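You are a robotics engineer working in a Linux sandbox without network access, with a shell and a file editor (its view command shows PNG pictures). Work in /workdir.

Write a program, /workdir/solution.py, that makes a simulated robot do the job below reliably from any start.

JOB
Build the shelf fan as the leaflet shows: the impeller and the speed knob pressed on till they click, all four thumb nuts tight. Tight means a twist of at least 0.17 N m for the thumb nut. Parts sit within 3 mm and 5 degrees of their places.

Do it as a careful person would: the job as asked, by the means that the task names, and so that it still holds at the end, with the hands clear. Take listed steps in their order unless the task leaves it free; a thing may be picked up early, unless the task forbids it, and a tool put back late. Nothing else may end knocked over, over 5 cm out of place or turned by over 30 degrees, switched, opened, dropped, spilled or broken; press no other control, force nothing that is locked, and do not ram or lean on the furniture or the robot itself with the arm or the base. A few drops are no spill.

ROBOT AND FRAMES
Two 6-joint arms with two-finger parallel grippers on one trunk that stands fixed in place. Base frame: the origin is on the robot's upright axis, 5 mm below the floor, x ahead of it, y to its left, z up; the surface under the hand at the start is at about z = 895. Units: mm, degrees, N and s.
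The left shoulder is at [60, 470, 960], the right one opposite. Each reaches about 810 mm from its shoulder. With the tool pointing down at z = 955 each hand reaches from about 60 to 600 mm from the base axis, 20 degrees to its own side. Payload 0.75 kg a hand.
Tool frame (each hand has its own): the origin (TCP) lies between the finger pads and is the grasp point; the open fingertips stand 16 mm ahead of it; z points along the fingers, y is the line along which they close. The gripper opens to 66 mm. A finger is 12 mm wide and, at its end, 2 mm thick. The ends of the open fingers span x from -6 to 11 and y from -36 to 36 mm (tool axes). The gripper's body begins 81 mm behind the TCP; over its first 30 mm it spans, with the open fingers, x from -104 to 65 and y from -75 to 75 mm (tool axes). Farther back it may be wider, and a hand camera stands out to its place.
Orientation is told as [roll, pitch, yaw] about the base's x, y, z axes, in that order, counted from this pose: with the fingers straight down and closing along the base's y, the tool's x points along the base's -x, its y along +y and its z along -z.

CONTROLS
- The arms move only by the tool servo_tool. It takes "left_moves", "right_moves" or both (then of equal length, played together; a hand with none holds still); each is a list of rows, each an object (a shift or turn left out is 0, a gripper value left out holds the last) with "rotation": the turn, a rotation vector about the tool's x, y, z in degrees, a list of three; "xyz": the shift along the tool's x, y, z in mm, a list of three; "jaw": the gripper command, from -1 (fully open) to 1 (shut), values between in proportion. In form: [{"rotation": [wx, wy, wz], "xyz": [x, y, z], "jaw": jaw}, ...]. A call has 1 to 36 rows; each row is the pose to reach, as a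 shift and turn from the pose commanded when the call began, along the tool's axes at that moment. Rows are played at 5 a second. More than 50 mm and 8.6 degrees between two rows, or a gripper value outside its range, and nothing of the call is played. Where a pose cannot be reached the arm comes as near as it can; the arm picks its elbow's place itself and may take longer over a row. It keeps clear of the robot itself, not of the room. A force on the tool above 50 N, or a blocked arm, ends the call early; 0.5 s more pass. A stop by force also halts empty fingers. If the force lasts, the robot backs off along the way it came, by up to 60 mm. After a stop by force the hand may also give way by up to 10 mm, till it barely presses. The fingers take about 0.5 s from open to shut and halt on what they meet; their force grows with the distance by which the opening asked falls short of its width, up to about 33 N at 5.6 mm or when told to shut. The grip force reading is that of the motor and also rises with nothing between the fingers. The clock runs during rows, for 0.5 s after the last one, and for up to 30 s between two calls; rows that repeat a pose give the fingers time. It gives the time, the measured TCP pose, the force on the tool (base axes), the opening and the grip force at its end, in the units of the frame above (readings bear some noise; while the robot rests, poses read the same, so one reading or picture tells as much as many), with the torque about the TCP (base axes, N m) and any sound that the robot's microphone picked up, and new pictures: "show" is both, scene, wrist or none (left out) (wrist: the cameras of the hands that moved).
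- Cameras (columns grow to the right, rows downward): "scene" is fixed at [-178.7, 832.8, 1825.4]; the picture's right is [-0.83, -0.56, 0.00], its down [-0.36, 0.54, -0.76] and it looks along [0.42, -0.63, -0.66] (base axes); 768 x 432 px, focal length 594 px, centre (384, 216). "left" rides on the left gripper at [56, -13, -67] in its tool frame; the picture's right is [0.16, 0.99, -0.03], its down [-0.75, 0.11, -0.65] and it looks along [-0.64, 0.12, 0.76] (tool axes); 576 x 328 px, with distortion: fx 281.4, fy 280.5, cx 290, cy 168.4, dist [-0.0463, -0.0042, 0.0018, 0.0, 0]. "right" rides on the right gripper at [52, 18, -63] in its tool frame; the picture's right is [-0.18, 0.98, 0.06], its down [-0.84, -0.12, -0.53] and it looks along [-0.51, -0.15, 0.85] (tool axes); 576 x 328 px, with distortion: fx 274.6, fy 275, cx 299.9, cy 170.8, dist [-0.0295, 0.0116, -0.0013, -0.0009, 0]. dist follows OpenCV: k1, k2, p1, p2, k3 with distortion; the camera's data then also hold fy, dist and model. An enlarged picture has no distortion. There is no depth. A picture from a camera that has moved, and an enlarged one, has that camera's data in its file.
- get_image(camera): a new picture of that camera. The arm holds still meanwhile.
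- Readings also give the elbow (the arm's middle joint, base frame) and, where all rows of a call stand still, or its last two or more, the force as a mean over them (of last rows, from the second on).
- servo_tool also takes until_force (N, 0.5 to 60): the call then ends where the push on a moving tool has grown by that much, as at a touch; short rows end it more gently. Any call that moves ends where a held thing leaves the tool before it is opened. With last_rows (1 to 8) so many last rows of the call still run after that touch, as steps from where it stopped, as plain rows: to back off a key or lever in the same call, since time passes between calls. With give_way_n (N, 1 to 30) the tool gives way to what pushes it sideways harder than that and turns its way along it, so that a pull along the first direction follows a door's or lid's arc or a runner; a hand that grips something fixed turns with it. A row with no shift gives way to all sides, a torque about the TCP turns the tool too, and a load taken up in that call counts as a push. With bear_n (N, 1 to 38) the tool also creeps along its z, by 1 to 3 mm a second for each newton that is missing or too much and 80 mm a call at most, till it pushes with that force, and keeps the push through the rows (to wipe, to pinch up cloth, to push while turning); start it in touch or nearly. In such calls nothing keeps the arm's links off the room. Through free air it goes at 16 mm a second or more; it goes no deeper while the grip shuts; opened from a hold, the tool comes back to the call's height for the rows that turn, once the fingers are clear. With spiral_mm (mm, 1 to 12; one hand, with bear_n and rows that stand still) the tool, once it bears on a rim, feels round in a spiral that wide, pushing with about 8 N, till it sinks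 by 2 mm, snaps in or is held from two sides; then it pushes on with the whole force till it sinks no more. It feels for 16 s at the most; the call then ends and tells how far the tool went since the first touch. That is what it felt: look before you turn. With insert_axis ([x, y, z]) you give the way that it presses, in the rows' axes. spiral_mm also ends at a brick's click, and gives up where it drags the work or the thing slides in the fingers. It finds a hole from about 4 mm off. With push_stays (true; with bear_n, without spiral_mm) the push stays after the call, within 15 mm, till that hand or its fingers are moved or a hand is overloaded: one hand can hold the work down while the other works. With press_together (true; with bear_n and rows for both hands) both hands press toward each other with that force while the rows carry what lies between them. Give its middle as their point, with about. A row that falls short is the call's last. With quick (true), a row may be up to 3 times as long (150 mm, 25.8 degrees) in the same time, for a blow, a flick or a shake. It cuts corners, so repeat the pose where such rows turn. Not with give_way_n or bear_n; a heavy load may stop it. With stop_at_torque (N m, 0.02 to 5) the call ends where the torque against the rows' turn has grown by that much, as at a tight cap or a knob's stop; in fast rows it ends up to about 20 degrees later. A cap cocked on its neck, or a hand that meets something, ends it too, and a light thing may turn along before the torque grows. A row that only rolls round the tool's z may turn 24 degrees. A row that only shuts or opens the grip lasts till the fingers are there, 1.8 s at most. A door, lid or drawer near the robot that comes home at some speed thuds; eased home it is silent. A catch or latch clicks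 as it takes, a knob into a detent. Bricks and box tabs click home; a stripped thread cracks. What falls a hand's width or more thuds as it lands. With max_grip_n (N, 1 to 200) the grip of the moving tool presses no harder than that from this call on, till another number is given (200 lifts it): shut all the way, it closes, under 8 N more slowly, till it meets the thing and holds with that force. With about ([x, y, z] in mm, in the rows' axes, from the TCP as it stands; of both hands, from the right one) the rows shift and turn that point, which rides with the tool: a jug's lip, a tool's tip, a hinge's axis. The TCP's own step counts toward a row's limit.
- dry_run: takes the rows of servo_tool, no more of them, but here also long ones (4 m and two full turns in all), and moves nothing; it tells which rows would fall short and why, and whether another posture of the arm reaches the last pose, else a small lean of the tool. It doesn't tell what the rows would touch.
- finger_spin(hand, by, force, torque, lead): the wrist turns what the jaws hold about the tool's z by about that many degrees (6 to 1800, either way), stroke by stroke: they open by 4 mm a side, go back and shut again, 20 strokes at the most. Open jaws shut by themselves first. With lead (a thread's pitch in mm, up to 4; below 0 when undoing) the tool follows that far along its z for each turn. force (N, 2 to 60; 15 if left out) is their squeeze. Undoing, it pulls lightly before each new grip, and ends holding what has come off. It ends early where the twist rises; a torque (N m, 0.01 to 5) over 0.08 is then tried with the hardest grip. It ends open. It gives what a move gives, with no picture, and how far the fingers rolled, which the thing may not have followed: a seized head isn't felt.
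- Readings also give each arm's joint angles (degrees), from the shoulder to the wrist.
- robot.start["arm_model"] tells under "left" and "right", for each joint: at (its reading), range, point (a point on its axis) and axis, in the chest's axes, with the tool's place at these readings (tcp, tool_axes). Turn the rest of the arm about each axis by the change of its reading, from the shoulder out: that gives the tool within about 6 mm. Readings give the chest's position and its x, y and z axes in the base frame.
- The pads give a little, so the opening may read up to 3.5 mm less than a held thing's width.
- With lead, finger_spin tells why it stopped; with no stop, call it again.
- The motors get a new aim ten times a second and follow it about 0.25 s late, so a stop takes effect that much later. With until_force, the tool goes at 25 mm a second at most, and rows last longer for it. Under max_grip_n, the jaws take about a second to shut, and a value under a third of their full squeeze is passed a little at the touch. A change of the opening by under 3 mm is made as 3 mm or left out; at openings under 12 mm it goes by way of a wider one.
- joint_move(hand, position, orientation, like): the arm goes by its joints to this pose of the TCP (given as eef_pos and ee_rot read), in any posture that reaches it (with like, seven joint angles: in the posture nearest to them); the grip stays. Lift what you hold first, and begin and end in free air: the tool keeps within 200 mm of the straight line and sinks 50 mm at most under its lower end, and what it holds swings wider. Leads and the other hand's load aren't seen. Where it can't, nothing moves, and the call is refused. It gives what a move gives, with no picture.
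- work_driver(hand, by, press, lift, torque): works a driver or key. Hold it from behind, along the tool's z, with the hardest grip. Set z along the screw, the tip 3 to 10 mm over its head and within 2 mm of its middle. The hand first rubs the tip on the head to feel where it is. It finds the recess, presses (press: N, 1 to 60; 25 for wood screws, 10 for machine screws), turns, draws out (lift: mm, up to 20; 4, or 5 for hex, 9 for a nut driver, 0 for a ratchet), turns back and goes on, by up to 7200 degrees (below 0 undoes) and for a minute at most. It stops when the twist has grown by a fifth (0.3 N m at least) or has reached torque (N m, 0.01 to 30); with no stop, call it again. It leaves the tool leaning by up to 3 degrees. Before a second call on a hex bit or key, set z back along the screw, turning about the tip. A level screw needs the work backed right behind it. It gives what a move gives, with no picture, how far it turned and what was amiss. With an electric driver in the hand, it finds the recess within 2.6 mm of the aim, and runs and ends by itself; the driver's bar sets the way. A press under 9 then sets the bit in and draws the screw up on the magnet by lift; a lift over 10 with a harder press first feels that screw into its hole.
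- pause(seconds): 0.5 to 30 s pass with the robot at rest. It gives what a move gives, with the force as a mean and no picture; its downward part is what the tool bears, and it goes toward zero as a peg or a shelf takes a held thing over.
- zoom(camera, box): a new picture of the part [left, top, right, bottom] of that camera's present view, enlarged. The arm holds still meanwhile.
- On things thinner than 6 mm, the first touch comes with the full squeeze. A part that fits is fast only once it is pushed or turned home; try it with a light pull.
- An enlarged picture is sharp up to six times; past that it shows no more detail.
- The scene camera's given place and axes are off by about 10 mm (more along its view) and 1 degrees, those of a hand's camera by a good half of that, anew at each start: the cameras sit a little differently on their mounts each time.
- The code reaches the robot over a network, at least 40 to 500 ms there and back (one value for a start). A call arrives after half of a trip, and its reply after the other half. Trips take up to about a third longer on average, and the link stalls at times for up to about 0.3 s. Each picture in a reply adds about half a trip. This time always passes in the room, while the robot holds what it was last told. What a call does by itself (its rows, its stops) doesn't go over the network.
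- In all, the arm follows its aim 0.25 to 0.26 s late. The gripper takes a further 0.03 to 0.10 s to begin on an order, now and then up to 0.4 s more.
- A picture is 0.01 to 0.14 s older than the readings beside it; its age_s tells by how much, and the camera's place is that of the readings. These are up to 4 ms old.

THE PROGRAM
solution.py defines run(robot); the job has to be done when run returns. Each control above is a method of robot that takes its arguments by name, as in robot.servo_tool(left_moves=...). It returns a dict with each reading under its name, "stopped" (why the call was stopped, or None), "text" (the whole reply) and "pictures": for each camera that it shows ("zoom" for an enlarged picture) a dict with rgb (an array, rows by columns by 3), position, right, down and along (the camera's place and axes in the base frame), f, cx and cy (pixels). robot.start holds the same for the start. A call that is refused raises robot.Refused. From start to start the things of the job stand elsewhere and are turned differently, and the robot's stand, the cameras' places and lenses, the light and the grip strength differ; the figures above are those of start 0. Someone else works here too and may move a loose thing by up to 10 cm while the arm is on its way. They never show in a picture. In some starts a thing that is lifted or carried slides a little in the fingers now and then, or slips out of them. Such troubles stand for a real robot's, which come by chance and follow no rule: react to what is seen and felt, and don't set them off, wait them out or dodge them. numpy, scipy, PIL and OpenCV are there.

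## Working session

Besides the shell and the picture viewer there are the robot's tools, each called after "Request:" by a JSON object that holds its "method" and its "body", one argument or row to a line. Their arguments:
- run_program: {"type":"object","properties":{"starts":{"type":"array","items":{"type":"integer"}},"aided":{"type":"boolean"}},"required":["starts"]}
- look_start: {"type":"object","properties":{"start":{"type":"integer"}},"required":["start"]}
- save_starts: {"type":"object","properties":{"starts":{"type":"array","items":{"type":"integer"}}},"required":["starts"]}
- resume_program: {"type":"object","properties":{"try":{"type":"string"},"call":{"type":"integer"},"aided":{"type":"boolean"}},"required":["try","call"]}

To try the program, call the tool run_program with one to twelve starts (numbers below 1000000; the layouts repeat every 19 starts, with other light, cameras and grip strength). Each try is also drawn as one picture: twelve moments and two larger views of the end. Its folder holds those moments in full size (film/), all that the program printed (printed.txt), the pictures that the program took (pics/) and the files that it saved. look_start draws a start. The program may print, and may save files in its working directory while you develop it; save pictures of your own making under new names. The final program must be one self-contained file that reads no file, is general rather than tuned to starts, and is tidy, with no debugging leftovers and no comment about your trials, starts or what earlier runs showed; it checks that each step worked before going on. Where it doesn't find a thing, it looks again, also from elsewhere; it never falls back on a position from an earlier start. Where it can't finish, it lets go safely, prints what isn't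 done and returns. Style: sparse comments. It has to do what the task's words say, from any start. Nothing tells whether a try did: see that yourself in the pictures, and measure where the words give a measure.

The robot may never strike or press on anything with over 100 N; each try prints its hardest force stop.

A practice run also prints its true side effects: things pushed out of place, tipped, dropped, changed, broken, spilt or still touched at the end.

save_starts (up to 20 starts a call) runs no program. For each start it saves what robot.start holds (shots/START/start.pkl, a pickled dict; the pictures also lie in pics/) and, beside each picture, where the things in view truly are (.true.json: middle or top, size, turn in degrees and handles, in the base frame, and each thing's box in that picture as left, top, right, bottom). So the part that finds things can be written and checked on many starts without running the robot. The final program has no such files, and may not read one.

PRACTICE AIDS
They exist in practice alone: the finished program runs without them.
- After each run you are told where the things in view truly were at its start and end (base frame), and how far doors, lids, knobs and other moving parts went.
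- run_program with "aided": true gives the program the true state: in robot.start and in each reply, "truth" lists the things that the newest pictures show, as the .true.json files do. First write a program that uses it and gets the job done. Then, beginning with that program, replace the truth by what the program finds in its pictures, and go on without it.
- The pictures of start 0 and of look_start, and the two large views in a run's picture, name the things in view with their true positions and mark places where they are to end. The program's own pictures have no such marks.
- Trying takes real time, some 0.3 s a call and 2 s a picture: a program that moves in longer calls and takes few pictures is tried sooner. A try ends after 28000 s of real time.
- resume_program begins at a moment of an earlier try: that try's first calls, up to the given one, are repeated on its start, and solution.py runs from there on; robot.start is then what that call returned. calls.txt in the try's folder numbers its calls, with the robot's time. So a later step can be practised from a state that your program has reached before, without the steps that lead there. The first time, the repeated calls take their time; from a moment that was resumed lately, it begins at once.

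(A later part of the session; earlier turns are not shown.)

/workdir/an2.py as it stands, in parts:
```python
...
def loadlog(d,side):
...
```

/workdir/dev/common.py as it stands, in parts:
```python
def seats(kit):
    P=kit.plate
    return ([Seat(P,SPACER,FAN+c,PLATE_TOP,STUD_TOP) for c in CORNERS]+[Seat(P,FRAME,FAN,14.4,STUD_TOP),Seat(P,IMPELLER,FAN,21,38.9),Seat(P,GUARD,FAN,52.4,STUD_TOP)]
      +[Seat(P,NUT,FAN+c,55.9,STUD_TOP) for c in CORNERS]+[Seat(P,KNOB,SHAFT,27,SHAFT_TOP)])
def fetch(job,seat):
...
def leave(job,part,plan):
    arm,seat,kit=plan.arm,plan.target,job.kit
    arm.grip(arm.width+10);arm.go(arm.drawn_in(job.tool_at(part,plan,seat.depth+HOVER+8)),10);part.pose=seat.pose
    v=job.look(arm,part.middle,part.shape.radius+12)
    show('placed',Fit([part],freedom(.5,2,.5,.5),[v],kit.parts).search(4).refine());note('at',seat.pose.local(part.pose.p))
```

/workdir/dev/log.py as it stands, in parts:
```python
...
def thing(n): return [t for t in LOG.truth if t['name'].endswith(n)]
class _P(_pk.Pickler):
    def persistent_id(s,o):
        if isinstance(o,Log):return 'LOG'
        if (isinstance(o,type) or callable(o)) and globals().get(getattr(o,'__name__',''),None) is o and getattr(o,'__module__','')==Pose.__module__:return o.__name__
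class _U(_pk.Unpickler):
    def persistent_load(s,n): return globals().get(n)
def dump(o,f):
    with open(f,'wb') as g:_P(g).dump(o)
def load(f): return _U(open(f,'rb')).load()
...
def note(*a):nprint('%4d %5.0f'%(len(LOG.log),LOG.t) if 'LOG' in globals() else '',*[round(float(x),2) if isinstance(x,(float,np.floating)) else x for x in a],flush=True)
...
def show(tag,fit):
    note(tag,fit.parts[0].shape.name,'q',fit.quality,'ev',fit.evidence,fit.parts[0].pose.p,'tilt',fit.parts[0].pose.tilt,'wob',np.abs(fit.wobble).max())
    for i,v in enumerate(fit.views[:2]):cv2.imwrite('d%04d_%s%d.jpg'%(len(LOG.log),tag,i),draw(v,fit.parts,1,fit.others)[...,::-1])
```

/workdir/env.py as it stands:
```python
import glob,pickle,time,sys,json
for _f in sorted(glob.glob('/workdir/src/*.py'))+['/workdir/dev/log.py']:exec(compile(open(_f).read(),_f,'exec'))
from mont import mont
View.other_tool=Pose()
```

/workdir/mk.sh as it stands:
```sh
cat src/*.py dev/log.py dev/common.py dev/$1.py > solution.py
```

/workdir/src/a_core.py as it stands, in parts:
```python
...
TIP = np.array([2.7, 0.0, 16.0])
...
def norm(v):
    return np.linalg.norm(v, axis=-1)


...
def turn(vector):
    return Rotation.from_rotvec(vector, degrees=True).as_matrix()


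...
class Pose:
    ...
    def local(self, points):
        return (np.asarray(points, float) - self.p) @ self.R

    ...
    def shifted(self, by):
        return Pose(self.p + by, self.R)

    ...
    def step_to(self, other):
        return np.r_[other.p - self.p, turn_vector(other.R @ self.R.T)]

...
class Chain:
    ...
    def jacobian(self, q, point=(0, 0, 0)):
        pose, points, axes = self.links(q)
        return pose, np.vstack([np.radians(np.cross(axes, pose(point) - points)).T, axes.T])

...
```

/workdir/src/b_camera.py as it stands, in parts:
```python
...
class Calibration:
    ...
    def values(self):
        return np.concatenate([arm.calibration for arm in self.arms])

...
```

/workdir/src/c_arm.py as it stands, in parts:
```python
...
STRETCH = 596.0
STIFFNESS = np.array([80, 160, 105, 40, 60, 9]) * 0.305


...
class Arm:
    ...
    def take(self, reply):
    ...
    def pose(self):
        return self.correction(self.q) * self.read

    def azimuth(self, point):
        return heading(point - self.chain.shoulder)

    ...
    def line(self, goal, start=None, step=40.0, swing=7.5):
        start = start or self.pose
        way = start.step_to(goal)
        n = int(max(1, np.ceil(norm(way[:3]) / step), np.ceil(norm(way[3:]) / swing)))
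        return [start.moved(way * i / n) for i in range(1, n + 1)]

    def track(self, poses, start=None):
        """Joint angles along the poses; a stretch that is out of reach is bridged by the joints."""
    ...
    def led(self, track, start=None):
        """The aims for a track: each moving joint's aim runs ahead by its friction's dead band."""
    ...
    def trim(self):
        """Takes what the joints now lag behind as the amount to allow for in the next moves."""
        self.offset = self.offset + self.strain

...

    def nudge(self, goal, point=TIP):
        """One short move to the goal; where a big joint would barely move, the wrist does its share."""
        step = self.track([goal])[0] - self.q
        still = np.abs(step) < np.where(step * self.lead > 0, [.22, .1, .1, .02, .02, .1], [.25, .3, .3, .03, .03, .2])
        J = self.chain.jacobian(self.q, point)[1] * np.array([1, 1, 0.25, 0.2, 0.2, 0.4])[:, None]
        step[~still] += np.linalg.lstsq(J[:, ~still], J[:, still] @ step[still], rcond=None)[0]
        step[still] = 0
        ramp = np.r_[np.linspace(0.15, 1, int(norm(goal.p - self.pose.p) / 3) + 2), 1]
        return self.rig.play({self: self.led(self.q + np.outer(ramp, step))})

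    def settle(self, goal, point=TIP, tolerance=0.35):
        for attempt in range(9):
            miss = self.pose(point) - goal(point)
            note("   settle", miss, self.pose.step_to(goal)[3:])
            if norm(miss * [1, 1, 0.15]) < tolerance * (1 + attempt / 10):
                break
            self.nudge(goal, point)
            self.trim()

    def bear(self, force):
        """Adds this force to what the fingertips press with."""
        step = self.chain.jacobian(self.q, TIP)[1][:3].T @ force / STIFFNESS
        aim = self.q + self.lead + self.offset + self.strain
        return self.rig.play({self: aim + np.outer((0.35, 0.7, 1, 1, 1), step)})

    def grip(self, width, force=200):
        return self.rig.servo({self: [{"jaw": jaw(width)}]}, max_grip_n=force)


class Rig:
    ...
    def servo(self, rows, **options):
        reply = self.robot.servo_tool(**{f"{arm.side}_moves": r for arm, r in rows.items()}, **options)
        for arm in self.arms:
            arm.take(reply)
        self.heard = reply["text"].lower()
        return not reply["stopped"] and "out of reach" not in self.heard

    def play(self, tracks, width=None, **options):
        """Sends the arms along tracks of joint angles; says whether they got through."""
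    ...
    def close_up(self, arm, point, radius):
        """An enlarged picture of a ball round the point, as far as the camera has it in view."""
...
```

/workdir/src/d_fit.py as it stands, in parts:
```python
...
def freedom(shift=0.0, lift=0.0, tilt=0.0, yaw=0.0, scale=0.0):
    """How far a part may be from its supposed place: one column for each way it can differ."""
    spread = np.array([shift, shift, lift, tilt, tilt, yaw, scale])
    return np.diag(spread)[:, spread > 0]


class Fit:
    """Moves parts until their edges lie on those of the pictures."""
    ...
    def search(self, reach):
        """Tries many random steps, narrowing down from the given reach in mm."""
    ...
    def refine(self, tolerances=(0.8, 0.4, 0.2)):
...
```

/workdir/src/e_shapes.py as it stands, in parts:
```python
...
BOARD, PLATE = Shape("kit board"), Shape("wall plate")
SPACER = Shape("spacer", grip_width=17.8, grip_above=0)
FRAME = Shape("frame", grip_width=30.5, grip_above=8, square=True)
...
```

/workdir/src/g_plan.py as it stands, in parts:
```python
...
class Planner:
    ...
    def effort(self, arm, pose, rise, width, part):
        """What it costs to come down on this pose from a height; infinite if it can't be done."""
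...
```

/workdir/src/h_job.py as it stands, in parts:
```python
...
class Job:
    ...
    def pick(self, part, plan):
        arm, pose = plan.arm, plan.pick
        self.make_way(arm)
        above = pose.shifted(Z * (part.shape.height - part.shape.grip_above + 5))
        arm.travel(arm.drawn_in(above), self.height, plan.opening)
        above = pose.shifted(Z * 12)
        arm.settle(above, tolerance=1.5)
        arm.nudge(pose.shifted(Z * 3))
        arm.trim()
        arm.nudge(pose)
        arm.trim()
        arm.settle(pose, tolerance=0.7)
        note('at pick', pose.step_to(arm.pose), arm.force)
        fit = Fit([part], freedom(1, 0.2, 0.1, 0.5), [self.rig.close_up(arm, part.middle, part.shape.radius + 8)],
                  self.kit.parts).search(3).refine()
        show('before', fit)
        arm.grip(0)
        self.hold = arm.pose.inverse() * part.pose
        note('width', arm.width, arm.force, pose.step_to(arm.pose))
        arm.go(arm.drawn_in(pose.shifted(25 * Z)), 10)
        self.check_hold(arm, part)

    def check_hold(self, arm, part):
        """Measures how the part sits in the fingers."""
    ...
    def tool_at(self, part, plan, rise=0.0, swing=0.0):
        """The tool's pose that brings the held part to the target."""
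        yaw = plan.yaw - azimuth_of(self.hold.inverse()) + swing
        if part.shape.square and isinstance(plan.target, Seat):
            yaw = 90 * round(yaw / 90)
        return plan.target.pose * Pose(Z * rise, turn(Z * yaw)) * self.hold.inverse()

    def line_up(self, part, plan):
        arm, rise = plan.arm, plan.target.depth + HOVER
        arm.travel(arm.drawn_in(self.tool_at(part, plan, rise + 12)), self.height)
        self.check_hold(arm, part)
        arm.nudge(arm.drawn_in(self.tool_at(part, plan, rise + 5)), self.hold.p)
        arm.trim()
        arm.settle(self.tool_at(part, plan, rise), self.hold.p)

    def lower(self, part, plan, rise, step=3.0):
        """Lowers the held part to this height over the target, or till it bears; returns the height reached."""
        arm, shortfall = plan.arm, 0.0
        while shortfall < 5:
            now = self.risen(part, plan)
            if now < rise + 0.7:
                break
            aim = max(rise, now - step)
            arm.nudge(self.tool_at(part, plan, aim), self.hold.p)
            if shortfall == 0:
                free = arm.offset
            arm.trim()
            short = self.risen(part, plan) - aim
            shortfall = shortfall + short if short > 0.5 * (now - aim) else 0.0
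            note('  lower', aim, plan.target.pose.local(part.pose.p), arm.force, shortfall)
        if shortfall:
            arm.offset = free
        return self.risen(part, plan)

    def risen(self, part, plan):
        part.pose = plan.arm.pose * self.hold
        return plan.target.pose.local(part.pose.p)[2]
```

```bash
cd /workdir && python3 an2.py runs/014_start7 right 20 72 | cut -c1-130
```

```text
[0.81 1.59 0.26 0.08 0.16 0.12] [277.6, -221.2, 1161.4] [-0.8, 0.8, 0.0]
 87 d  0.38  0.60 -0.17  0.24 -0.01 -0.07  dq   8.42  -5.35  16.55  -0.74  -5.32 -64.04  tau -0.26 -0.53 -0.61 -0.02 -0.17  0.04  
 89 d  0.42 -0.38  0.18  0.12 -0.04  0.29  dq   9.88  21.52 -35.77 -14.95  27.88  64.11  tau -0.13 -0.55 -1.02 -0.05 -0.63 -0.07  
 91 d -0.28  0.59 -0.14  0.36 -0.04 -0.11  dq  -1.71  -9.22  31.59  -0.81 -38.85 -14.01  tau -0.02 -0.29 -0.22 -0.03 -0.00 -0.03  
 92 d -0.27  0.49 -0.05  0.13 -0.35 -0.12  dq  -0.01   0.42   0.07  -0.00  -0.41   0.00  tau  0.05 -0.34 -0.21  0.06  0.02  0.03  
 93 d -0.16  0.39 -0.04  0.21 -0.15 -0.06  dq  -0.10   0.60   0.97  -0.31  -1.98  -0.07  tau  0.47 -0.84 -0.78  0.13 -0.21  0.01  
 94 d -0.15  0.27  0.27  0.81 -0.53 -0.07  dq  -0.01   0.11   0.17   0.10  -0.16   0.02  tau -0.08 -1.02 -0.68 -0.14 -0.08 -0.08  
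 95 d -0.02  0.42 -0.01  0.70 -0.13 -0.03  dq  -0.13  -0.15   0.38   0.39  -0.50  -0.05  tau -0.19 -3.55 -1.83 -0.06  0.07 -0.06  
 96 d -0.03  0.41  0.02  0.98  0.05 -0.13  dq   0.01   0.01  -0.02  -0.02   0.04   0.11  tau -0.26 -3.76 -1.84 -0.11  0.08 -0.10  
 98 d  0.08  0.42 -0.00  0.57  0.09 -0.16  dq  -0.11  -0.01   0.02   0.41  -0.04   0.02  tau -0.39 -2.82 -1.88 -0.19 -0.33 -0.00  
 99 d  0.29 -1.14 -0.89  0.25  0.11 -0.28  dq   0.34  -0.93  -2.26   0.07   4.29   0.06  tau  0.08  1.71  1.02  0.06  0.06  0.01  
101 d -0.02 -0.56  0.53  0.08 -0.68 -0.42  dq -24.39  10.11 -29.28   0.67  18.26  -2.73  tau -0.50 -0.20 -0.86 -0.15 -0.69  0.06  
103 d -0.01 -0.93  0.25 -0.24 -0.47 -0.45  dq  -0.00  -0.04   2.64   0.10  -2.48  -0.37  tau -0.25 -0.61 -1.59 -0.08 -1.12  0.03  
104 d -0.02 -1.33  0.31 -0.37 -0.47 -0.03  dq   0.00   0.05   0.57  -0.17  -0.73  -0.44  tau  0.42 -0.21 -1.43  0.20 -1.18  0.06  
105 d -0.04 -1.27 -0.10 -0.51  0.00  0.54  dq   0.02  -0.43   0.42  -0.01  -0.48   0.04  tau  0.04  0.27 -0.79  0.01 -0.82 -0.04  
106 d -0.03 -1.18 -0.57 -0.05  0.18  0.29  dq  -0.01  -0.09  -0.31  -0.65   0.41   0.65  tau  0.32  0.41 -0.51  0.12 -0.65 -0.07  
107 d -0.03 -1.15 -0.33  0.04 -0.04 -0.12  dq  -0.00  -0.02  -0.26   0.75   0.23  -0.04  tau  0.44  0.13 -0.61  0.11 -0.57 -0.02  
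108 d -0.04 -1.12 -0.29 -0.31 -0.30 -0.32  dq   0.02  -0.02  -0.04  -0.28   0.30  -0.02  tau  0.34  1.39  1.07  0.16  0.28  0.05  
109 d -0.02 -1.10 -0.02 -0.21 -0.35 -0.08  dq  -0.02  -0.01  -0.29  -0.12  -0.36  -0.44  tau  0.04  0.65  0.17 -0.01 -0.10 -0.00  
110 d -0.01 -1.12  0.39 -0.26 -0.49  0.01  dq  -0.00   0.02   0.98   0.57  -0.34  -0.09  tau -0.17 -0.59 -1.74 -0.06 -1.28  0.02  
111 d  0.01 -1.15 -0.22 -0.54 -0.21  0.06  dq  -0.03   0.01  -0.00  -0.48  -0.38  -0.05  tau -0.10 -0.06 -0.96  0.06 -0.81  0.09  
112 d -0.03 -1.01 -0.41  0.04  0.31  0.01  dq   0.04  -0.14   0.03  -0.07  -0.01   0.05  tau  0.44 -0.30 -1.85  0.13 -1.51  0.02  
113 d -0.02  0.38 -0.47  0.08  0.14  0.04  dq  -0.01   0.02   0.00   0.07   0.32  -0.03  tau  0.62 -0.54 -0.18  0.22  0.11 -0.01  
114 d -0.04  0.31 -0.46 -0.27 -0.23  0.05  dq   0.02   0.39  -0.01   0.41  -0.02  -0.01  tau  0.38  0.68  1.52  0.15  1.03  0.02  
115 d -0.03  0.16  0.43 -0.27 -0.66  0.05  dq  -0.01   0.15   0.23  -0.00  -0.38  -0.00  tau  0.48 -0.74 -0.46  0.14 -0.04  0.02  
116 d  0.06  0.07  0.87 -0.27 -0.88  0.03  dq  -0.09   0.08   0.17   0.00  -0.44   0.01  tau -0.47 -3.97 -2.20 -0.20 -0.03 -0.00  
117 d  0.09  0.40 -0.14 -0.27  0.06  0.05  dq  -0.03  -0.33   1.40  -0.00  -1.14  -0.02  tau  0.34 -1.00 -0.84  0.08 -0.25  0.02  
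118 d  0.09  0.40  0.09 -0.30 -0.10  0.04  dq   0.01   0.37   1.44  -0.00  -1.84   0.01  tau  0.12 -0.95 -0.86  0.06 -0.29  0.05  
119 d  0.08  0.51 -0.44 -0.35  0.28  0.10  dq   0.01   0.18   2.32   0.01  -2.40  -0.06  tau -0.19 -1.03 -0.97 -0.02 -0.35  0.04  
120 d  0.02  0.22  0.48 -0.37 -0.67  0.05  dq   0.07   0.89   0.38  -0.40  -0.98   0.04  tau  0.60 -1.24 -0.70  0.17 -0.03 -0.01  
121 d  0.04  0.23  0.56  0.06 -0.85  0.08  dq  -0.02   0.14   2.06   0.10  -2.42  -0.03  tau -0.41 -0.62 -0.63 -0.09 -0.24  0.05  
122 d  0.06  0.33  0.28 -0.22 -0.49  0.11  dq  -0.02   0.21   1.05   0.42  -1.54  -0.03  tau  0.16 -1.47 -1.03  0.10 -0.23  0.07  
124 d  0.06  0.30  0.13 -0.22 -0.29  0.11  dq  -0.00   0.03   0.15  -0.00  -0.20   0.00  tau -0.32 -0.66 -0.68 -0.09 -0.25  0.03  
125 d -0.01 -0.97 -1.13 -0.29  0.11  0.29  dq  -0.05  -1.66 -10.17  -0.02  12.72   0.29  tau -0.01  0.79  0.47  0.01  0.02  0.01  
126 d  0.40 -1.32  0.11 -0.13 -0.11  0.24  dq   2.01   7.40 -16.74  -0.89  21.64   1.96  tau -0.35 -0.14 -1.77 -0.11 -1.90 -0.02  
128 d -0.06  0.09 -0.25 -0.24  0.39 -0.03  dq -11.86 -68.07  71.28   0.46   0.33  -2.34  tau -0.06  0.03 -0.83 -0.03 -0.42  0.02  
168 d  0.31  0.56 -0.04  0.52  0.09 -0.30  dq  26.03  38.38 -23.27  14.45 -28.42 -46.79  tau -0.11 -0.50 -0.49  0.02 -0.09  0.01  
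170 d  0.25 -0.35 -0.08  0.23 -0.12  0.33  dq  10.30  21.59 -35.48 -14.71  28.15  64.20  tau  0.06 -0.45 -1.06  0.05 -0.73 -0.06  
172 d -0.28  0.13  0.33  0.31 -0.13 -0.34  dq  -2.16   3.84   8.42   0.12 -12.18 -19.76  tau  0.08 -0.46 -0.28  0.07  0.03  0.05  
173 d -0.21  0.11  0.05  0.26  0.09 -0.31  dq  -0.07   0.01   2.46   0.01  -2.53  -0.25  tau  0.35 -0.75 -0.67  0.18 -0.16  0.04  
174 d -0.19  0.10  0.18  0.68 -0.26 -0.28  dq  -0.02   0.01   0.12   0.07  -0.14  -0.02  tau  0.64 -0.86 -0.32  0.24  0.17 -0.00  
175 d -0.16  0.12 -0.07  0.48  0.04 -0.12  dq  -0.02  -0.02   0.25   0.30  -0.49  -0.16  tau  0.11 -2.96 -2.37  0.01 -0.51  0.03  
177 d -0.14  0.12 -0.06  0.48  0.04 -0.11  dq  -0.02   0.01  -0.01  -0.00  -0.00  -0.02  tau  0.08 -3.22 -2.60  0.01 -0.57  0.03  
178 d -0.13 -1.12 -1.09  0.32  0.39  0.11  dq  -0.01  -0.72  -2.81  -0.39   4.19   0.08  tau  0.19  1.36  0.77  0.12 -0.03 -0.01  
180 d -0.11 -0.97 -0.14  0.12 -0.09  0.12  dq -17.17  -7.49   1.56   0.34   4.88   3.06  tau  0.17 -0.03 -1.38  0.05 -1.16 -0.03  
182 d -0.14 -1.07  0.12  0.02 -0.29  0.01  dq   0.03  -0.19   0.77   0.60  -0.97   0.11  tau -0.38 -0.24 -1.75 -0.21 -1.35 -0.05  
183 d -0.13 -0.98  0.47 -0.07 -0.38  0.06  dq  -0.01  -0.09   0.71  -0.81  -0.97  -0.05  tau -0.16 -0.18 -1.46 -0.06 -1.17 -0.03  
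184 d -0.15 -0.95 -0.09  0.28  0.16 -0.13  dq   0.02  -0.04   1.07   0.31  -0.80   0.19  tau -0.17  0.30 -1.32 -0.08 -1.29  0.05  
185 d -0.13 -0.90 -1.01 -0.06  0.30 -0.54  dq  -0.02  -0.08  -0.07  -0.10   0.54  -0.02  tau -0.11  0.94  0.55  0.03 -0.04  0.04  
186 d -0.12 -0.84 -0.41  0.19 -0.01 -0.26  dq  -0.01  -0.03  -0.95   0.20  -0.06  -0.52  tau -0.41  0.41 -0.09 -0.17 -0.25  0.01  
187 d -0.14 -0.83 -0.08 -0.07  0.07  0.18  dq   0.02  -0.01   0.85  -0.20  -0.27   0.03  tau  0.18 -0.12 -1.45  0.06 -1.14 -0.01  
188 d -0.13 -0.90  0.22  0.16 -0.17  0.45  dq  -0.01   0.07   0.27   0.20  -0.48  -0.02  tau  0.18 -0.56 -1.58 -0.00 -1.03 -0.03  
189 d -0.15 -0.89  0.18 -0.13 -0.01  0.18  dq   0.02  -0.02   0.62  -0.20  -0.69   0.53  tau  0.10 -0.22 -1.45  0.04 -1.09 -0.06  
```

```bash
cd /workdir && grep -E "settle|lower" runs/014_start4/notes.txt | cut -c1-70 | head -60
```

```text
  60   114    settle [-1.12 -1.17  4.71] [-0.07  0.2   0.62]
  61   116    settle [1.68 1.41 0.18] [-0.18 -0.   -0.5 ]
  62   117    settle [-1.47  0.49 -1.78] [-0.11 -0.44 -0.6 ]
  64   120    settle [0.72 0.8  0.83] [ 0.14  0.24 -0.11]
  65   122    settle [0.82 0.7  0.82] [ 0.45  0.05 -0.42]
  66   123    settle [0.9  0.06 1.02] [0.08 0.35 0.04]
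  67   125    settle [0.79 0.12 0.9 ] [0.08 0.05 0.18]
  74   136    settle [4.7  3.83 6.36] [-0.2   0.2  -0.27]
  75   138    settle [ 0.39  0.19 -1.6 ] [ 0.2  -0.05 -0.58]
  76   140    settle [-0.45  0.16 -0.15] [-0.02 -0.13 -0.05]
  77   141    settle [0.44 0.24 0.88] [ 0.    0.14 -0.04]
  78   143    settle [-0.43 -0.71  1.17] [ 0.18 -0.05  0.  ]
  79   144    settle [ 0.   -0.38  1.17] [0.06 0.08 0.1 ]
  80   146   lower 63.07 [-0.8  -0.08 60.07] [ 2.6 -3.1  1.1] 0.0
  81   147   lower 57.07 [ 0.62 -0.42 60.57] [ 2.5 -1.8  1.4] 3.5
  82   149   lower 57.57 [-0.56 -0.13 54.93] [ 3.1 -3.2  1.3] 0.0
  83   151   lower 42.93 [ 0.58 -0.75 34.88] [0.3 0.2 1.9] 0.0
  84   153   lower 22.88 [-0.03  0.07 21.96] [-0.6  0.5  0.5] 0.0
  85   156   lower 9.96 [ 0.37 -0.87 11.12] [0.5 0.8 3.1] 0.0
  86   157   lower 4 [ 0.06 -0.05  2.75] [ 0.9 -0.7  0.8] 0.0
  96   178    settle [-2.03  0.88  4.63] [ 0.13 -0.04  0.24]
  97   179    settle [ 0.81 -0.98 -0.05] [ 0.15 -0.14 -0.23]
  99   183    settle [-0.25 -0.68  0.6 ] [-0.01 -0.12  0.09]
 100   184    settle [-0.02 -0.53  0.61] [ 0.31  0.04 -0.26]
 107   195    settle [2.68 2.08 2.4 ] [-0.49 -0.16 -0.32]
 108   197    settle [ 0.7  -0.02  0.56] [ 0.11  0.03 -0.15]
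 109   198    settle [-1.19  0.87  0.59] [ 0.11  0.03 -0.04]
 110   200    settle [ 0.16 -1.15  0.83] [-0.11 -0.    0.02]
 111   201    settle [-0.18  0.45 -0.94] [-0.1   0.13  0.32]
 112   203    settle [ 0.83 -0.33  2.42] [ 0.32  0.43 -0.38]
 113   204    settle [-0.45 -1.81  1.06] [ 0.38 -0.01  0.2 ]
 114   206    settle [ 0.78  1.69 -0.24] [-0.57  0.28  0.23]
 115   207    settle [ 0.45 -0.12 -1.28] [-0.48 -0.02  0.18]
 116   209   lower 60.61 [-0.67 -1.48 59.03] [ 4.4 -6.1  0.9] 0.0
 117   210   lower 56.03 [-0.74  0.74 58.31] [ 3.1 -3.4  0.2] 2.28
 118   212   lower 55.31 [ 0.02 -0.85 53.38] [ 2.4 -0.6  1.8] 0.0
 119   214   lower 41.38 [ 0.01 -0.27 44.54] [-0.9  1.4  8.3] 0.0
 120   216   lower 32.54 [ 0.05 -0.34 28.84] [ 1.3 -1.5  0.8] 0.0
 121   218   lower 16.84 [ 0.38 -0.13 18.33] [ 0.7 -0.3  3.4] 0.0
 122   221   lower 6.33 [ 0.31 -0.13  6.52] [-0.7 -0.1  2.4] 0.0
 123   222   lower 4 [ 0.25 -0.15  3.4 ] [-0.6  0.4  1.9] 0.0
 133   241    settle [-0.99  0.45  3.78] [ 0.06 -0.39  0.16]
 135   244    settle [ 0.44 -0.31  0.44] [ 0.15 -0.09 -0.08]
```

```bash
cd /workdir && cat > an3.py <<'EOF'
__name__='x'
exec(open('an2.py').read())
arm,start,out=loadlog(sys.argv[1],sys.argv[2]);ch=arm.chain
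_,log=pickle.load(open(sys.argv[1]+'/log.pkl','rb'))
pa=None;pt=0
for o in out:
    if not int(sys.argv[3])<=o[0]<=int(sys.argv[4]):continue
    r=log[o[0]-1][2];arm.take(r)
    P=arm.read;az=turn(Z*arm.azimuth(P.p));e=P.step_to(o[1][-1]);A=o[1][-1]
    pa=pa or A
    print(o[0],len(o[1]),'t %.2f'%(r['time_s']-pt),'cmd',(A.p-pa.p)@az,'err',e[:3]@az,e[3:]@az,'F',arm.force@az,'qraw',np.array(r[arm.side+'_joint angles'])[[1,3,5]],arm.q[[1,2,4]]);pa=A;pt=r['time_s']
print(r['text'])
EOF
python3 an3.py runs/014_start7 right 112 124;python3 an3.py runs/014_start7 right 186 198 | head -12; python3 an3.py runs/014_start4 left 79 88| head -9;python3 an3.py runs/013_start4 left 1 39| head -39
```

```text
112 3 t 173.00 cmd [0. 0. 0.] err [-1.54 -2.15 12.7 ] [-0.08 -1.21 -0.15] F [7.86 0.82 1.  ] qraw [31.8 59.3 71.5] [31.76 59.33 71.55]
113 4 t 1.50 cmd [  0.37   0.35 -13.73] err [-0.1  -1.93 -0.53] [-0.07 -0.01 -0.18] F [-0.68  1.06  1.  ] qraw [31.8 59.3 71.9] [31.77 59.33 71.87]
114 4 t 1.40 cmd [ 1.46  0.22 -2.82] err [ 1.07 -3.26  0.44] [-0.39 -0.48 -0.2 ] F [-5.21  0.7  -1.5 ] qraw [32.2 59.3 71.8] [32.17 59.32 71.85]
115 4 t 1.40 cmd [-1.2   0.01 -6.06] err [-0.66 -3.18 -3.11] [-0.39 -0.18 -0.18] F [0.04 0.89 1.4 ] qraw [32.3 59.6 71.5] [32.31 59.55 71.47]
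116 4 t 1.40 cmd [ 0.07  0.01 -2.98] err [-1.5  -2.33 -4.69] [-0.39 -0.05 -0.08] F [-1.02 -0.81  7.3 ] qraw [32.4 59.7 71. ] [32.39 59.72 71.03]
117 3 t 1.30 cmd [-0.81  0.   -2.32] err [-1.   -2.02 -2.72] [-0.39  0.25 -0.07] F [1.06 0.68 1.9 ] qraw [32.1 61.1 69.9] [32.06 61.12 69.89]
118 7 t 2.00 cmd [  0.49  -0.08 -12.01] err [-1.37 -2.21 -3.92] [-0.42  0.29 -0.04] F [1.31 0.31 1.8 ] qraw [32.4 62.6 68.1] [32.43 62.56 68.05]
119 7 t 2.00 cmd [ -0.3   -0.11 -12.  ] err [-0.6  -2.44 -2.12] [-0.46  0.25 -0.11] F [ 1.56 -0.28  1.9 ] qraw [32.6 64.8 65.6] [32.62 64.87 65.65]
120 7 t 2.10 cmd [  0.96  -1.27 -12.  ] err [-1.14 -3.13 -3.93] [-0.49 -0.08 -0.09] F [-0.23  1.04  2.3 ] qraw [33.5 65.3 64.7] [33.51 65.26 64.67]
121 7 t 2.00 cmd [ -0.58   1.71 -12.05] err [-1.01 -1.57 -4.38] [-0.05 -0.2  -0.18] F [ 1.14 -0.63  1.1 ] qraw [33.6 67.3 62.2] [33.64 67.31 62.25]
122 5 t 1.70 cmd [ 0.27  0.42 -6.68] err [-1.14 -2.3  -4.05] [-0.31  0.01 -0.11] F [0.55 0.38 2.6 ] qraw [33.9 68.4 60.7] [33.85 68.36 60.71]
124 1 t 1.20 cmd [0. 0. 0.] err [-1.14 -2.3  -3.05] [-0.31  0.01 -0.11] F [ 1.32 -0.5   1.2 ] qraw [33.9 68.6 60.5] [33.88 68.51 60.51]
time_s: 191.0
left_eef_pos: [262.3, 389.0, 1081.6]
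left_ee_rot: [-4.5, -3.3, -20.9]
left_ft_force: [2.8, -0.8, 2.2]
left_mean force: [1.96, -1.39, 1.73]
left_ft_torque: [-0.01, -0.05, 0.07]
left_grip_width: 28.4
left_gripper_force: 0.0
left_joint angles: [17.5, -28.7, 0.0, 113.2, 4.7, 92.5, -3.3]
left_elbow: [-26.9, 497.9, 1251.8]
right_eef_pos: [557.8, -195.5, 920.4]
right_ee_rot: [-0.3, -17.1, 29.2]
right_ft_force: [1.4, 0.2, 1.2]
right_mean force: [0.39, 0.44, 1.4]
right_ft_torque: [-0.05, 0.06, -0.04]
right_grip_width: 26.3
right_gripper_force: 0.0
right_joint angles: [28.9, 33.9, 0.0, 68.6, -0.2, 60.5, -0.2]
right_elbow: [249.8, -364.9, 1176.0]
right joints allow a turn about the tool's z of: [170.0, -170.0]
chest position: [-0.0, -0.0, 959.9]
chest axes: [[1.0, 0.0, 0.0], [0.0, 1.0, 0.0], [0.0, 0.0, 1.0]]
186 3 t 286.50 cmd [0. 0. 0.] err [-0.36 -2.01  9.59] [ 0.03 -1.31  0.01] F [ 1.64 -0.81 -0.6 ] qraw [26.8 65.6 86.4] [26.73 65.64 86.4 ]
187 4 t 1.40 cmd [-3.67 -1.59 -6.26] err [-1.82 -3.1   7.72] [-0.21 -0.92 -0.43] F [6.03 0.34 0.7 ] qraw [26.8 66.5 86.1] [26.72 66.49 86.13]
188 4 t 1.40 cmd [ 0.36  1.46 -3.  ] err [-2.15 -2.24  6.72] [ 0.01 -0.97 -0.72] F [5.4 0.3 1.5] qraw [26.8 66.8 85.6] [26.8  66.76 85.65]
189 4 t 1.50 cmd [-0.31 -1.67 -2.98] err [-2.46 -3.42  6.85] [-0.27 -0.83 -0.44] F [5.72 0.07 0.8 ] qraw [26.8 67.4 84.9] [26.78 67.38 84.96]
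190 4 t 1.40 cmd [  0.49   1.38 -11.47] err [-1.25 -2.57 -3.43] [-0.28  0.42 -0.11] F [ 0.63 -0.33  1.1 ] qraw [26.8 67.6 84.8] [26.75 67.66 84.85]
191 4 t 1.50 cmd [ 0.48 -1.75 -2.89] err [-0.83 -3.04 -3.12] [-0.38  0.24 -0.05] F [-1.04  1.98  2.4 ] qraw [27.1 67.7 84.8] [27.1  67.69 84.83]
192 7 t 2.00 cmd [  0.47   2.11 -12.02] err [-1.11 -2.12 -4.45] [-0.08  0.43 -0.02] F [-0.53  0.63  1.5 ] qraw [27.3 69.4 82.6] [27.29 69.43 82.62]
193 7 t 2.00 cmd [ -0.21  -1.54 -11.99] err [-1.51 -3.41 -4.44] [-0.52  0.29 -0.03] F [0.36 0.85 2.8 ] qraw [27.9 70.7 81. ] [27.91 70.73 81.01]
194 6 t 1.90 cmd [ -0.31   0.01 -11.99] err [-1.31 -3.39 -3.23] [-0.52  0.15 -0.01] F [0.34 0.13 1.4 ] qraw [28.3 72.7 78.7] [28.28 72.67 78.69]
195 6 t 1.80 cmd [  0.36   0.07 -11.99] err [-1.48 -3.19 -3.92] [-0.4   0.22  0.02] F [-0.31  0.59  1.6 ] qraw [28.8 74.1 76.6] [28.75 74.1  76.6 ]
196 5 t 1.60 cmd [-0.09  0.01 -7.57] err [-1.69 -3.34 -3.18] [-0.39  0.23  0.03] F [-0.52  0.13  1.4 ] qraw [29.2 75.  75.3] [29.18 75.   75.27]
198 1 t 1.20 cmd [0. 0. 0.] err [-1.79 -3.14 -2.48] [-0.39  0.33  0.03] F [ 0.6  -0.19  0.7 ] qraw [29.2 75.2 74.9] [29.15 75.2  74.97]
79 3 t 144.10 cmd [0. 0. 0.] err [ 1.38 -2.25 10.5 ] [ 0.18 -1.36 -0.51] F [-0.97 -0.46 -0.9 ] qraw [35.4 58.4 56.6] [35.41 58.36 56.63]
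80 4 t 1.60 cmd [-2.78  0.24 -9.41] err [-0.52 -2.7   7.09] [-0.02 -0.7  -0.44] F [ 4.04 -0.21  1.1 ] qraw [35.4 59.5 55.7] [35.4  59.46 55.67]
81 4 t 1.60 cmd [ 0.59 -1.55 -2.94] err [-0.68 -3.14  3.65] [-0.23 -0.78 -0.25] F [3.02 0.61 1.4 ] qraw [35.4 59.5 55.4] [35.4  59.45 55.43]
82 4 t 1.60 cmd [-0.2   1.79 -3.03] err [-0.22 -2.24  6.32] [-0.38 -0.8  -0.17] F [4.45 0.09 1.3 ] qraw [35.3 60.7 54.3] [35.36 60.62 54.3 ]
83 7 t 2.30 cmd [  0.51  -1.39 -29.18] err [-0.52 -2.46 -3.06] [-0.22  0.04 -0.32] F [0.06 0.36 1.9 ] qraw [36.8 61.6 52.9] [36.84 61.51 52.91]
84 7 t 2.20 cmd [ -0.21   1.97 -12.15] err [-0.78 -1.41 -2.21] [-0.11 -0.28 -0.1 ] F [-0.77 -0.1   0.5 ] qraw [37.1 63.7 50.1] [37.13 63.64 50.12]
85 7 t 2.20 cmd [ -0.24  -1.05 -11.96] err [-0.55 -1.66 -3.27] [-0.14 -0.2  -0.05] F [-0.25  0.91  3.1 ] qraw [37.2 65.8 47.3] [37.22 65.77 47.37]
86 5 t 1.80 cmd [ 0.3   1.74 -7.1 ] err [-0.58 -0.57 -1.97] [-0.19 -0.05 -0.08] F [1.13 0.18 0.8 ] qraw [37.6 66.6 46.1] [37.72 66.54 46.05]
88 1 t 1.70 cmd [0. 0. 0.] err [-0.07 -0.91 -0.47] [-0.19 -0.25 -0.08] F [ 1.49 -0.16  1.8 ] qraw [37.8 66.7 46. ] [37.79 66.65 46.05]
1 11 t 2.90 cmd [0. 0. 0.] err [-0.93 -2.85 -3.1 ] [ 0.  -0.  -0.5] F [ 0.08 -0.63  1.9 ] qraw [25.5 66.7 62.9] [25.48 66.64 62.91]
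2 3 t 1.40 cmd [-0.  0. -4.] err [-1.   -2.92 -3.3 ] [-0.  -0.  -0.4] F [0.56 0.15 1.5 ] qraw [25.5 67.4 62.3] [25.53 67.28 62.23]
3 3 t 1.40 cmd [-0.  0. -4.] err [-0.79 -2.99 -3.2 ] [-0.09 -0.   -0.44] F [0.91 0.37 1.5 ] qraw [25.5 68.1 61.5] [25.54 68.05 61.46]
4 3 t 1.50 cmd [-0.  0. -4.] err [-0.16 -2.9  -2.3 ] [-0.09 -0.1  -0.44] F [1.13 0.02 1.5 ] qraw [25.5 69.  60.6] [25.53 68.97 60.62]
5 3 t 1.40 cmd [-0.   0.  -0.5] err [-0.16 -2.9  -2.8 ] [-0.09 -0.1  -0.44] F [ 0.87 -0.97  1.1 ] qraw [25.5 69.  60.6] [25.53 68.97 60.62]
6 3 t 1.40 cmd [-0.   0.  -0.5] err [-0.3  -3.05 -1.7 ] [-0.09 -0.2  -0.34] F [-0.93  0.34  1.2 ] qraw [25.7 69.  60.6] [25.69 69.   60.58]
7 3 t 1.40 cmd [-0.   0.  -0.5] err [-0.3  -3.05 -2.2 ] [-0.09 -0.2  -0.34] F [-0.58  0.84  0.4 ] qraw [25.7 69.  60.6] [25.69 69.   60.58]
8 3 t 1.40 cmd [-0.   0.  -0.5] err [-0.58 -3.05 -2.3 ] [-0.09 -0.2  -0.34] F [-0.5   0.34  1.5 ] qraw [25.7 69.  60.5] [25.74 68.99 60.51]
9 3 t 1.50 cmd [-0.   0.  -0.5] err [-0.37 -2.83 -1.2 ] [-0.08 -0.3  -0.34] F [2.04 0.54 0.6 ] qraw [25.7 69.3 60.3] [25.77 69.24 60.31]
10 3 t 1.50 cmd [-0.   0.  -0.5] err [-0.37 -2.83 -1.7 ] [-0.08 -0.3  -0.34] F [-1.62 -0.53  0.4 ] qraw [25.7 69.3 60.3] [25.77 69.24 60.31]
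11 3 t 1.50 cmd [-0.   0.  -0.5] err [-0.87 -2.77 -2.4 ] [-0.09 -0.1  -0.34] F [-0.63 -0.37  1.3 ] qraw [25.7 69.3 60.1] [25.75 69.27 60.11]
12 3 t 1.40 cmd [-0.   0.  -0.5] err [-0.87 -2.77 -2.9 ] [-0.09 -0.1  -0.34] F [0.27 0.43 1.6 ] qraw [25.7 69.3 60.1] [25.75 69.27 60.11]
13 3 t 1.40 cmd [-0.   0.  -0.5] err [-1.08 -2.85 -3.  ] [-0.09 -0.   -0.34] F [0.2  0.64 1.  ] qraw [25.7 69.4 59.9] [25.75 69.39 59.91]
14 3 t 1.40 cmd [-0.   0.  -0.5] err [-1.08 -2.99 -2.9 ] [-0.09 -0.   -0.34] F [0.14 0.   1.4 ] qraw [25.8 69.4 59.9] [25.79 69.42 59.87]
15 3 t 1.50 cmd [-0.   0.  -0.5] err [-0.8  -2.84 -2.2 ] [-0.09 -0.1  -0.34] F [ 0.78 -0.06  1.  ] qraw [25.8 69.7 59.7] [25.78 69.64 59.71]
16 3 t 1.40 cmd [-0.   0.  -0.5] err [-1.01 -2.78 -2.4 ] [-0.09 -0.   -0.34] F [ 0.5 -0.2  1. ] qraw [25.8 69.8 59.5] [25.77 69.75 59.52]
17 3 t 1.40 cmd [-0.   0.  -0.5] err [-1.01 -2.78 -1.8 ] [-0.09 -0.1  -0.34] F [ 1.43 -0.54  0.5 ] qraw [25.8 70.  59.4] [25.83 69.85 59.41]
18 3 t 1.40 cmd [-0.   0.  -0.5] err [-1.01 -2.78 -2.3 ] [-0.09 -0.1  -0.34] F [1.9  0.39 1.3 ] qraw [25.8 70.  59.4] [25.83 69.85 59.41]
19 3 t 1.50 cmd [-0.   0.  -0.5] err [-1.01 -2.78 -2.8 ] [-0.09 -0.1  -0.34] F [ 1.22 -0.89  0.7 ] qraw [25.8 70.  59.4] [25.83 69.85 59.41]
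20 3 t 1.40 cmd [-0.   0.  -0.5] err [-0.73 -2.91 -2.2 ] [-0.09 -0.   -0.34] F [1.04 1.22 1.9 ] qraw [25.8 70.1 59.2] [25.79 70.12 59.17]
21 3 t 1.40 cmd [-0.   0.  -0.5] err [-1.08 -2.99 -2.5 ] [-0.09 -0.   -0.34] F [-0.29  0.56  2.5 ] qraw [25.8 70.1 59.1] [25.84 70.09 59.11]
22 3 t 1.40 cmd [-0.   0.  -0.5] err [-1.08 -2.99 -3.  ] [-0.09 -0.   -0.34] F [-0.22  0.35  1.  ] qraw [25.8 70.1 59.1] [25.84 70.09 59.11]
23 3 t 1.50 cmd [-0.   0.  -0.5] err [-0.66 -2.84 -1.7 ] [-0.18 -0.1  -0.38] F [0.7  0.44 0.9 ] qraw [25.8 70.5 58.8] [25.83 70.43 58.84]
24 3 t 1.40 cmd [-0.   0.  -0.5] err [-0.87 -2.91 -1.  ] [-0.18 -0.2  -0.38] F [-2.27  0.52  0.9 ] qraw [25.9 70.5 58.9] [25.98 70.39 58.85]
25 3 t 1.50 cmd [-0.   0.  -0.5] err [-1.08 -2.85 -1.2 ] [-0.18 -0.2  -0.38] F [-0.29  0.56  0.5 ] qraw [26.  70.5 58.8] [26.03 70.38 58.8 ]
26 3 t 1.40 cmd [-0.   0.  -0.5] err [-1.08 -2.85 -1.7 ] [-0.18 -0.2  -0.38] F [-0.21  0.07  1.3 ] qraw [26.  70.5 58.8] [26.03 70.38 58.8 ]
27 3 t 1.40 cmd [-0.   0.  -0.5] err [-1.23 -2.71 -1.5 ] [-0.18 -0.2  -0.38] F [-1.44  1.1   0.6 ] qraw [26.1 70.5 58.7] [26.09 70.42 58.72]
28 3 t 1.50 cmd [-0.   0.  -0.5] err [-1.23 -2.71 -2.  ] [-0.18 -0.2  -0.38] F [-0.99  0.12  1.4 ] qraw [26.1 70.5 58.7] [26.09 70.42 58.72]
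29 8 t 2.40 cmd [0. 0. 0.] err [-1.23 -2.71 -2.  ] [-0.18 -0.2  -0.38] F [-0.29  0.42  1.3 ] qraw [26.1 70.5 58.7] [26.09 70.42 58.72]
30 8 t 2.40 cmd [0. 0. 0.] err [-1.23 -2.71 -1.9 ] [-0.18 -0.2  -0.38] F [-0.08  0.35  0.7 ] qraw [26.1 70.5 58.7] [26.09 70.42 58.71]
31 8 t 2.40 cmd [0. 0. 0.] err [-1.23 -2.71 -1.9 ] [-0.18 -0.2  -0.38] F [-0.23  0.77  1.4 ] qraw [26.1 70.5 58.7] [26.09 70.42 58.71]
32 1 t 1.00 cmd [-0.  0. -2.] err [-1.94 -2.58 -2.9 ] [-0.09 -0.   -0.24] F [ 0.85 -0.12  2.  ] qraw [26.1 70.6 58.4] [26.16 70.55 58.34]
33 1 t 1.00 cmd [-0.  0. -2.] err [-1.65 -2.72 -2.4 ] [-0.18 -0.1  -0.28] F [-0.09  1.06  1.4 ] qraw [26.2 71.  58. ] [26.21 70.93 57.99]
34 1 t 1.00 cmd [-0.  0. -2.] err [-1.51 -2.71 -2.3 ] [-0.09 -0.   -0.24] F [0.26 1.   1.3 ] qraw [26.2 71.3 57.6] [26.22 71.33 57.54]
35 1 t 1.00 cmd [-0.  0. -2.] err [-2.08 -2.58 -3.3 ] [-0.09  0.1  -0.24] F [0.56 0.15 1.3 ] qraw [26.2 71.5 57.3] [26.28 71.46 57.22]
36 1 t 1.10 cmd [-0.  0. -2.] err [-1.17 -2.35 -3.  ] [-0.18 -0.   -0.28] F [0.48 0.93 1.5 ] qraw [26.2 72.  56.9] [26.22 71.97 56.87]
37 1 t 1.00 cmd [-0.  0. -2.] err [-2.09 -2.44 -3.1 ] [-0.18 -0.   -0.28] F [0.55 0.86 2.4 ] qraw [26.4 72.  56.6] [26.45 71.97 56.61]
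38 1 t 1.10 cmd [-0.  0. -2.] err [-1.8  -2.44 -3.1 ] [-0.18 -0.   -0.28] F [ 0.22 -0.49  1.2 ] qraw [26.5 72.3 56.3] [26.48 72.3  56.29]
39 1 t 1.00 cmd [-0.  0. -2.] err [-2.02 -2.51 -2.9 ] [-0.18 -0.   -0.18] F [-0.15  0.28  1.7 ] qraw [26.5 72.6 55.9] [26.58 72.57 55.89]
```

```bash
cd /workdir && python3 - <<'EOF'
p='src/c_arm.py';s=open(p).read()
a=s.index('    def nudge(');b=s.index('    def bear(')
s=s[:a]+'''    def nudge(self, goal, point=TIP):
        """One short move to the goal; where a big joint would barely move, the wrist does its share."""
        wanted = self.track([goal])[0] - self.q
        J = self.chain.jacobian(self.q, point)[1] * np.array([1, 1, 0.25, 0.15, 0.15, 0.4])[:, None]
        step, still = wanted, np.zeros(6, bool)
        for joints in ([0, 1], [2], [3, 4, 5]):
            still[joints] = (np.abs(step) < np.where(step * self.lead > 0, LEAST_STEP, LEAST_REVERSAL))[joints]
            step = np.linalg.lstsq(J * ~still, J @ wanted, rcond=1e-6)[0] * ~still
        self.offset = self.offset + 0.7 * self.lead * (step * self.lead < 0)
        ramp = np.r_[np.linspace(0.3, 1, int(norm(goal.p - self.pose.p) / 3) + 2), 1]
        through = self.rig.play({self: self.led(self.q + np.outer(ramp, step))})
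        self.trim()
        return through

    def settle(self, goal, point=TIP, tolerance=0.5):
        """Brings the point over its goal; the height is let be once it is nearly right."""
        for attempt in range(7):
            miss = self.pose(point) - goal(point)
            note("   settle", miss, self.pose.step_to(goal)[3:])
            level = abs(miss[2]) < 4 * tolerance
            if level and norm(miss[:2]) < tolerance * (1 + attempt / 8):
                break
            self.nudge(goal.shifted(miss * [0.15, 0.15, 1 if level else 0.2]), point)

'''+s[b:]
s=s.replace('STIFFNESS = np.array([80, 160, 105, 40, 60, 9]) * 0.305\n','STIFFNESS = np.array([30, 78, 50, 15, 28, 3])\nLEAST_STEP, LEAST_REVERSAL = np.array([[.25, .1, .1, .04, .04, .2], [.3, .45, .35, .09, .09, .3]])\n')
s=s.replace('''        self.heard = reply["text"].lower()
        return not reply["stopped"] and "out of reach" not in self.heard
''','''        text = reply["text"].lower()
        self.heard += "".join(line for line in text.splitlines() if line.startswith("heard"))
        return not reply["stopped"] and "out of reach" not in text
''')
open(p,'w').write(s)
p='src/e_shapes.py';s=open(p).read()
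s=s.replace('grip_width=17.8, grip_above=0','grip_width=17.8, grip_above=1')
open(p,'w').write(s)
p='src/h_job.py';s=open(p).read()
s=s.replace("        arm.trim()\n        arm.nudge(pose)\n        arm.trim()\n","        arm.nudge(pose)\n").replace("        arm.trim()\n        arm.settle(self.tool_at","        arm.settle(self.tool_at")
s=s.replace("arm.settle(pose, tolerance=0.7)","arm.settle(pose, tolerance=0.9)").replace("tolerance=1.5","tolerance=2")
a=s.index('    def lower(');b=s.index('    def risen(')
s=s[:a]+'''    def lower(self, part, plan, rise, step=3.0):
        """Lowers the held part to this height over the target, or till it bears; returns the height reached."""
        arm, shortfall = plan.arm, 0.0
        now, free = self.risen(part, plan), arm.offset
        while now > rise + 0.8 and shortfall < (14 if arm.force[2] < 6.5 else 1):
            aim = max(rise, now - step)
            arm.nudge(self.tool_at(part, plan, aim), self.hold.p)
            before, now = now, self.risen(part, plan)
            if now > (aim + before) / 2 or arm.force[2] > 6.5:
                shortfall += max(now - aim, 0.5)
            else:
                shortfall, free = 0.0, arm.offset
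            note('  lower', aim, plan.target.pose.local(part.pose.p), arm.force, shortfall)
        arm.offset = free
        return now

'''+s[b:]
open(p,'w').write(s)
EOF
cat > dev/m_b.py <<'EOF'
def tr(n):
    for t in thing(n):note('     true',{k:v for k,v in t.items() if k not in('box','size','name')})
def main(robot):
    job=load('/workdir/runs/014_start7/job3.pkl');job.rig.robot=robot;kit=job.kit
    seat=seats(kit)[6]
    part,plan=fetch(job,seat);arm=plan.arm
    job.lower(part,plan,-1);job.check_hold(arm,part);leave(job,part,plan)
    dump(job,'job4.pkl');note('dump4')
    seat=seats(kit)[7]
    part,plan=fetch(job,seat);arm=plan.arm
    dump((job,part,plan),'job5.pkl');note('dump5')
    rise=job.lower(part,plan,0);job.check_hold(arm,part)
    W=round(part.shape.grip_width*part.scale+8)
    ok=lambda s:job.planner.effort(arm,job.tool_at(part,plan,0,s),6,W,part)<np.inf
    lo=hi=0
    while lo>-90 and ok(lo-10):lo-=10
    while hi<90 and ok(hi+10):hi+=10
    note('swing',lo,hi);at=0
    def arc(a,b,r0,r1):
        n=int(abs(b-a)/7.5)+1
        P=[job.tool_at(part,plan,r,s) for r,s in zip(np.linspace(r0,r1,n+1)[1:],np.linspace(a,b,n+1)[1:])]
        arm.rig.play({arm:arm.led(arm.track(P+P[-1:]*2))})
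        job.risen(part,plan);note('arc',b,seat.pose.local(part.pose.p),part.pose.tilt,'F',arm.force,'T',arm.torque,'roll',arm.torque@arm.pose.axis,'w',arm.width)
    total=0
    while total<1500:
        r1=max(0,rise-2*(at-lo)/360);total+=at-lo
        arc(at,(at+lo)/2,rise,(rise+r1)/2);arc((at+lo)/2,lo,(rise+r1)/2,r1);rise=r1
        arm.grip(W)
        part.pose=seat.pose.shifted(Z*rise)
        show('nut',Fit([part],freedom(.5,2,.3),[job.rig.close_up(arm,part.middle,20)],kit.parts).search(4).refine());note('total',total,'at',seat.pose.local(part.pose.p))
        t=min(thing('nut'),key=lambda t:norm(np.array(t.get('middle',t.get('top')))-part.middle));note({k:v for k,v in t.items() if k not in('box','size','name')})
        rise=max(0,seat.pose.local(part.pose.p)[2])
        arc(lo,hi,rise,rise);at=hi;arm.trim();arm.settle(job.tool_at(part,plan,rise,hi),tolerance=1);arm.grip(0)
EOF
bash mk.sh m_b
```

```text
(no output)
```

Request:
{"method": "resume_program", "body": {
  "try": "014_start7",
  "call": 386,
  "aided": true
}}

```text
start 7: the program crashed; ended at 593 s after 0 calls; force stops 1, the hardest at 51 N; side effects: none; picture: runs/015_start7/film.png
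truly, at the start (base frame, mm): fan frame middle [538.0, 15.0, 916.0], turned 6.0 degrees; finger guard middle [537.0, -383.0, 906.0], turned 8.0 degrees; spacer middle [545.0, 137.0, 903.0], turned 15.0 degrees; spacer middle [467.0, 243.0, 895.0], turned -132.0 degrees; spacer middle [553.0, 108.0, 903.0], turned 179.0 degrees; spacer middle [533.0, 186.0, 903.0], turned -50.0 degrees; fan impeller middle [404.0, 25.0, 912.0], turned -44.0 degrees; thumb nut middle [353.0, -307.0, 905.0], turned 123.0 degrees; thumb nut middle [326.0, -338.0, 905.0], turned -178.0 degrees; thumb nut middle [355.0, -481.0, 905.0], turned -159.0 degrees; thumb nut middle [450.0, -499.0, 905.0], turned 20.0 degrees; speed knob middle [448.0, -383.0, 906.0], turned -53.0 degrees; shelf fan kit board middle [474.0, -169.0, 896.0], turned -96.0 degrees; wall plate middle [509.0, -173.0, 930.0], turned -96.0 degrees
truly, at the end (base frame, mm): fan frame middle [514.0, -140.0, 931.0], turned -6.0 degrees; finger guard middle [537.0, -383.0, 906.0], turned 8.0 degrees; spacer middle [571.0, -93.0, 906.0], turned -25.0 degrees; spacer middle [560.0, -198.0, 906.0], turned 163.0 degrees; spacer middle [467.0, -82.0, 906.0], turned 165.0 degrees; spacer middle [455.0, -186.0, 906.0], turned -103.0 degrees; fan impeller middle [514.0, -140.0, 933.0], turned -64.0 degrees; thumb nut middle [353.0, -307.0, 905.0], turned 123.0 degrees; thumb nut middle [326.0, -338.0, 905.0], turned -178.0 degrees; thumb nut middle [355.0, -481.0, 905.0], turned -159.0 degrees; thumb nut middle [450.0, -499.0, 905.0], turned 20.0 degrees; speed knob middle [448.0, -383.0, 906.0], turned -53.0 degrees; shelf fan kit board middle [474.0, -170.0, 896.0], turned -96.0 degrees; wall plate middle [510.0, -174.0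, 930.0], turned -96.0 degrees; fan leaflet middle [744.0, -301.0, 1022.0], turned -100.0 degrees; seed cloth middle [528.0, 532.0, 897.0], its own corners [[398.0, 661.0, 887.0], [375.0, 454.0, 891.0], [664.0, 417.0, 890.0], [681.0, 595.0, 894.0]], 59% lying open
Traceback (most recent call last):
  File "solution.py", line 1469, in run
    try: main(LOG)
         ~~~~^^^^^
  File "solution.py", line 1506, in main
    part,plan=fetch(job,seat);arm=plan.arm
              ~~~~~^^^^^^^^^^
  File "solution.py", line 1487, in fetch
    part=min([p for p in kit.all(seat.shape) if p not in used],key=lambda p:p.pose.tilt);used.append(part)
ValueError: min() iterable argument is empty
```

```bash
cd /workdir && python3 - <<'EOF'
p='dev/log.py';s=open(p).read()
s=s.replace("        if isinstance(o,Log):return 'LOG'\n","        if isinstance(o,Log):return 'LOG'\n        if isinstance(o,Shape):return [k for k,v in globals().items() if v is o][0]\n")
open(p,'w').write(s)
p='dev/m_b.py';s=open(p).read()
s=s.replace("kit=job.kit\n","kit=job.kit\n    for p in kit.parts+[kit.board]:p.shape=[v for v in globals().values() if isinstance(v,Shape) and v.name==p.shape.name][0]\n",1)
open(p,'w').write(s)
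EOF
bash mk.sh m_b
```

```text
(no output)
```

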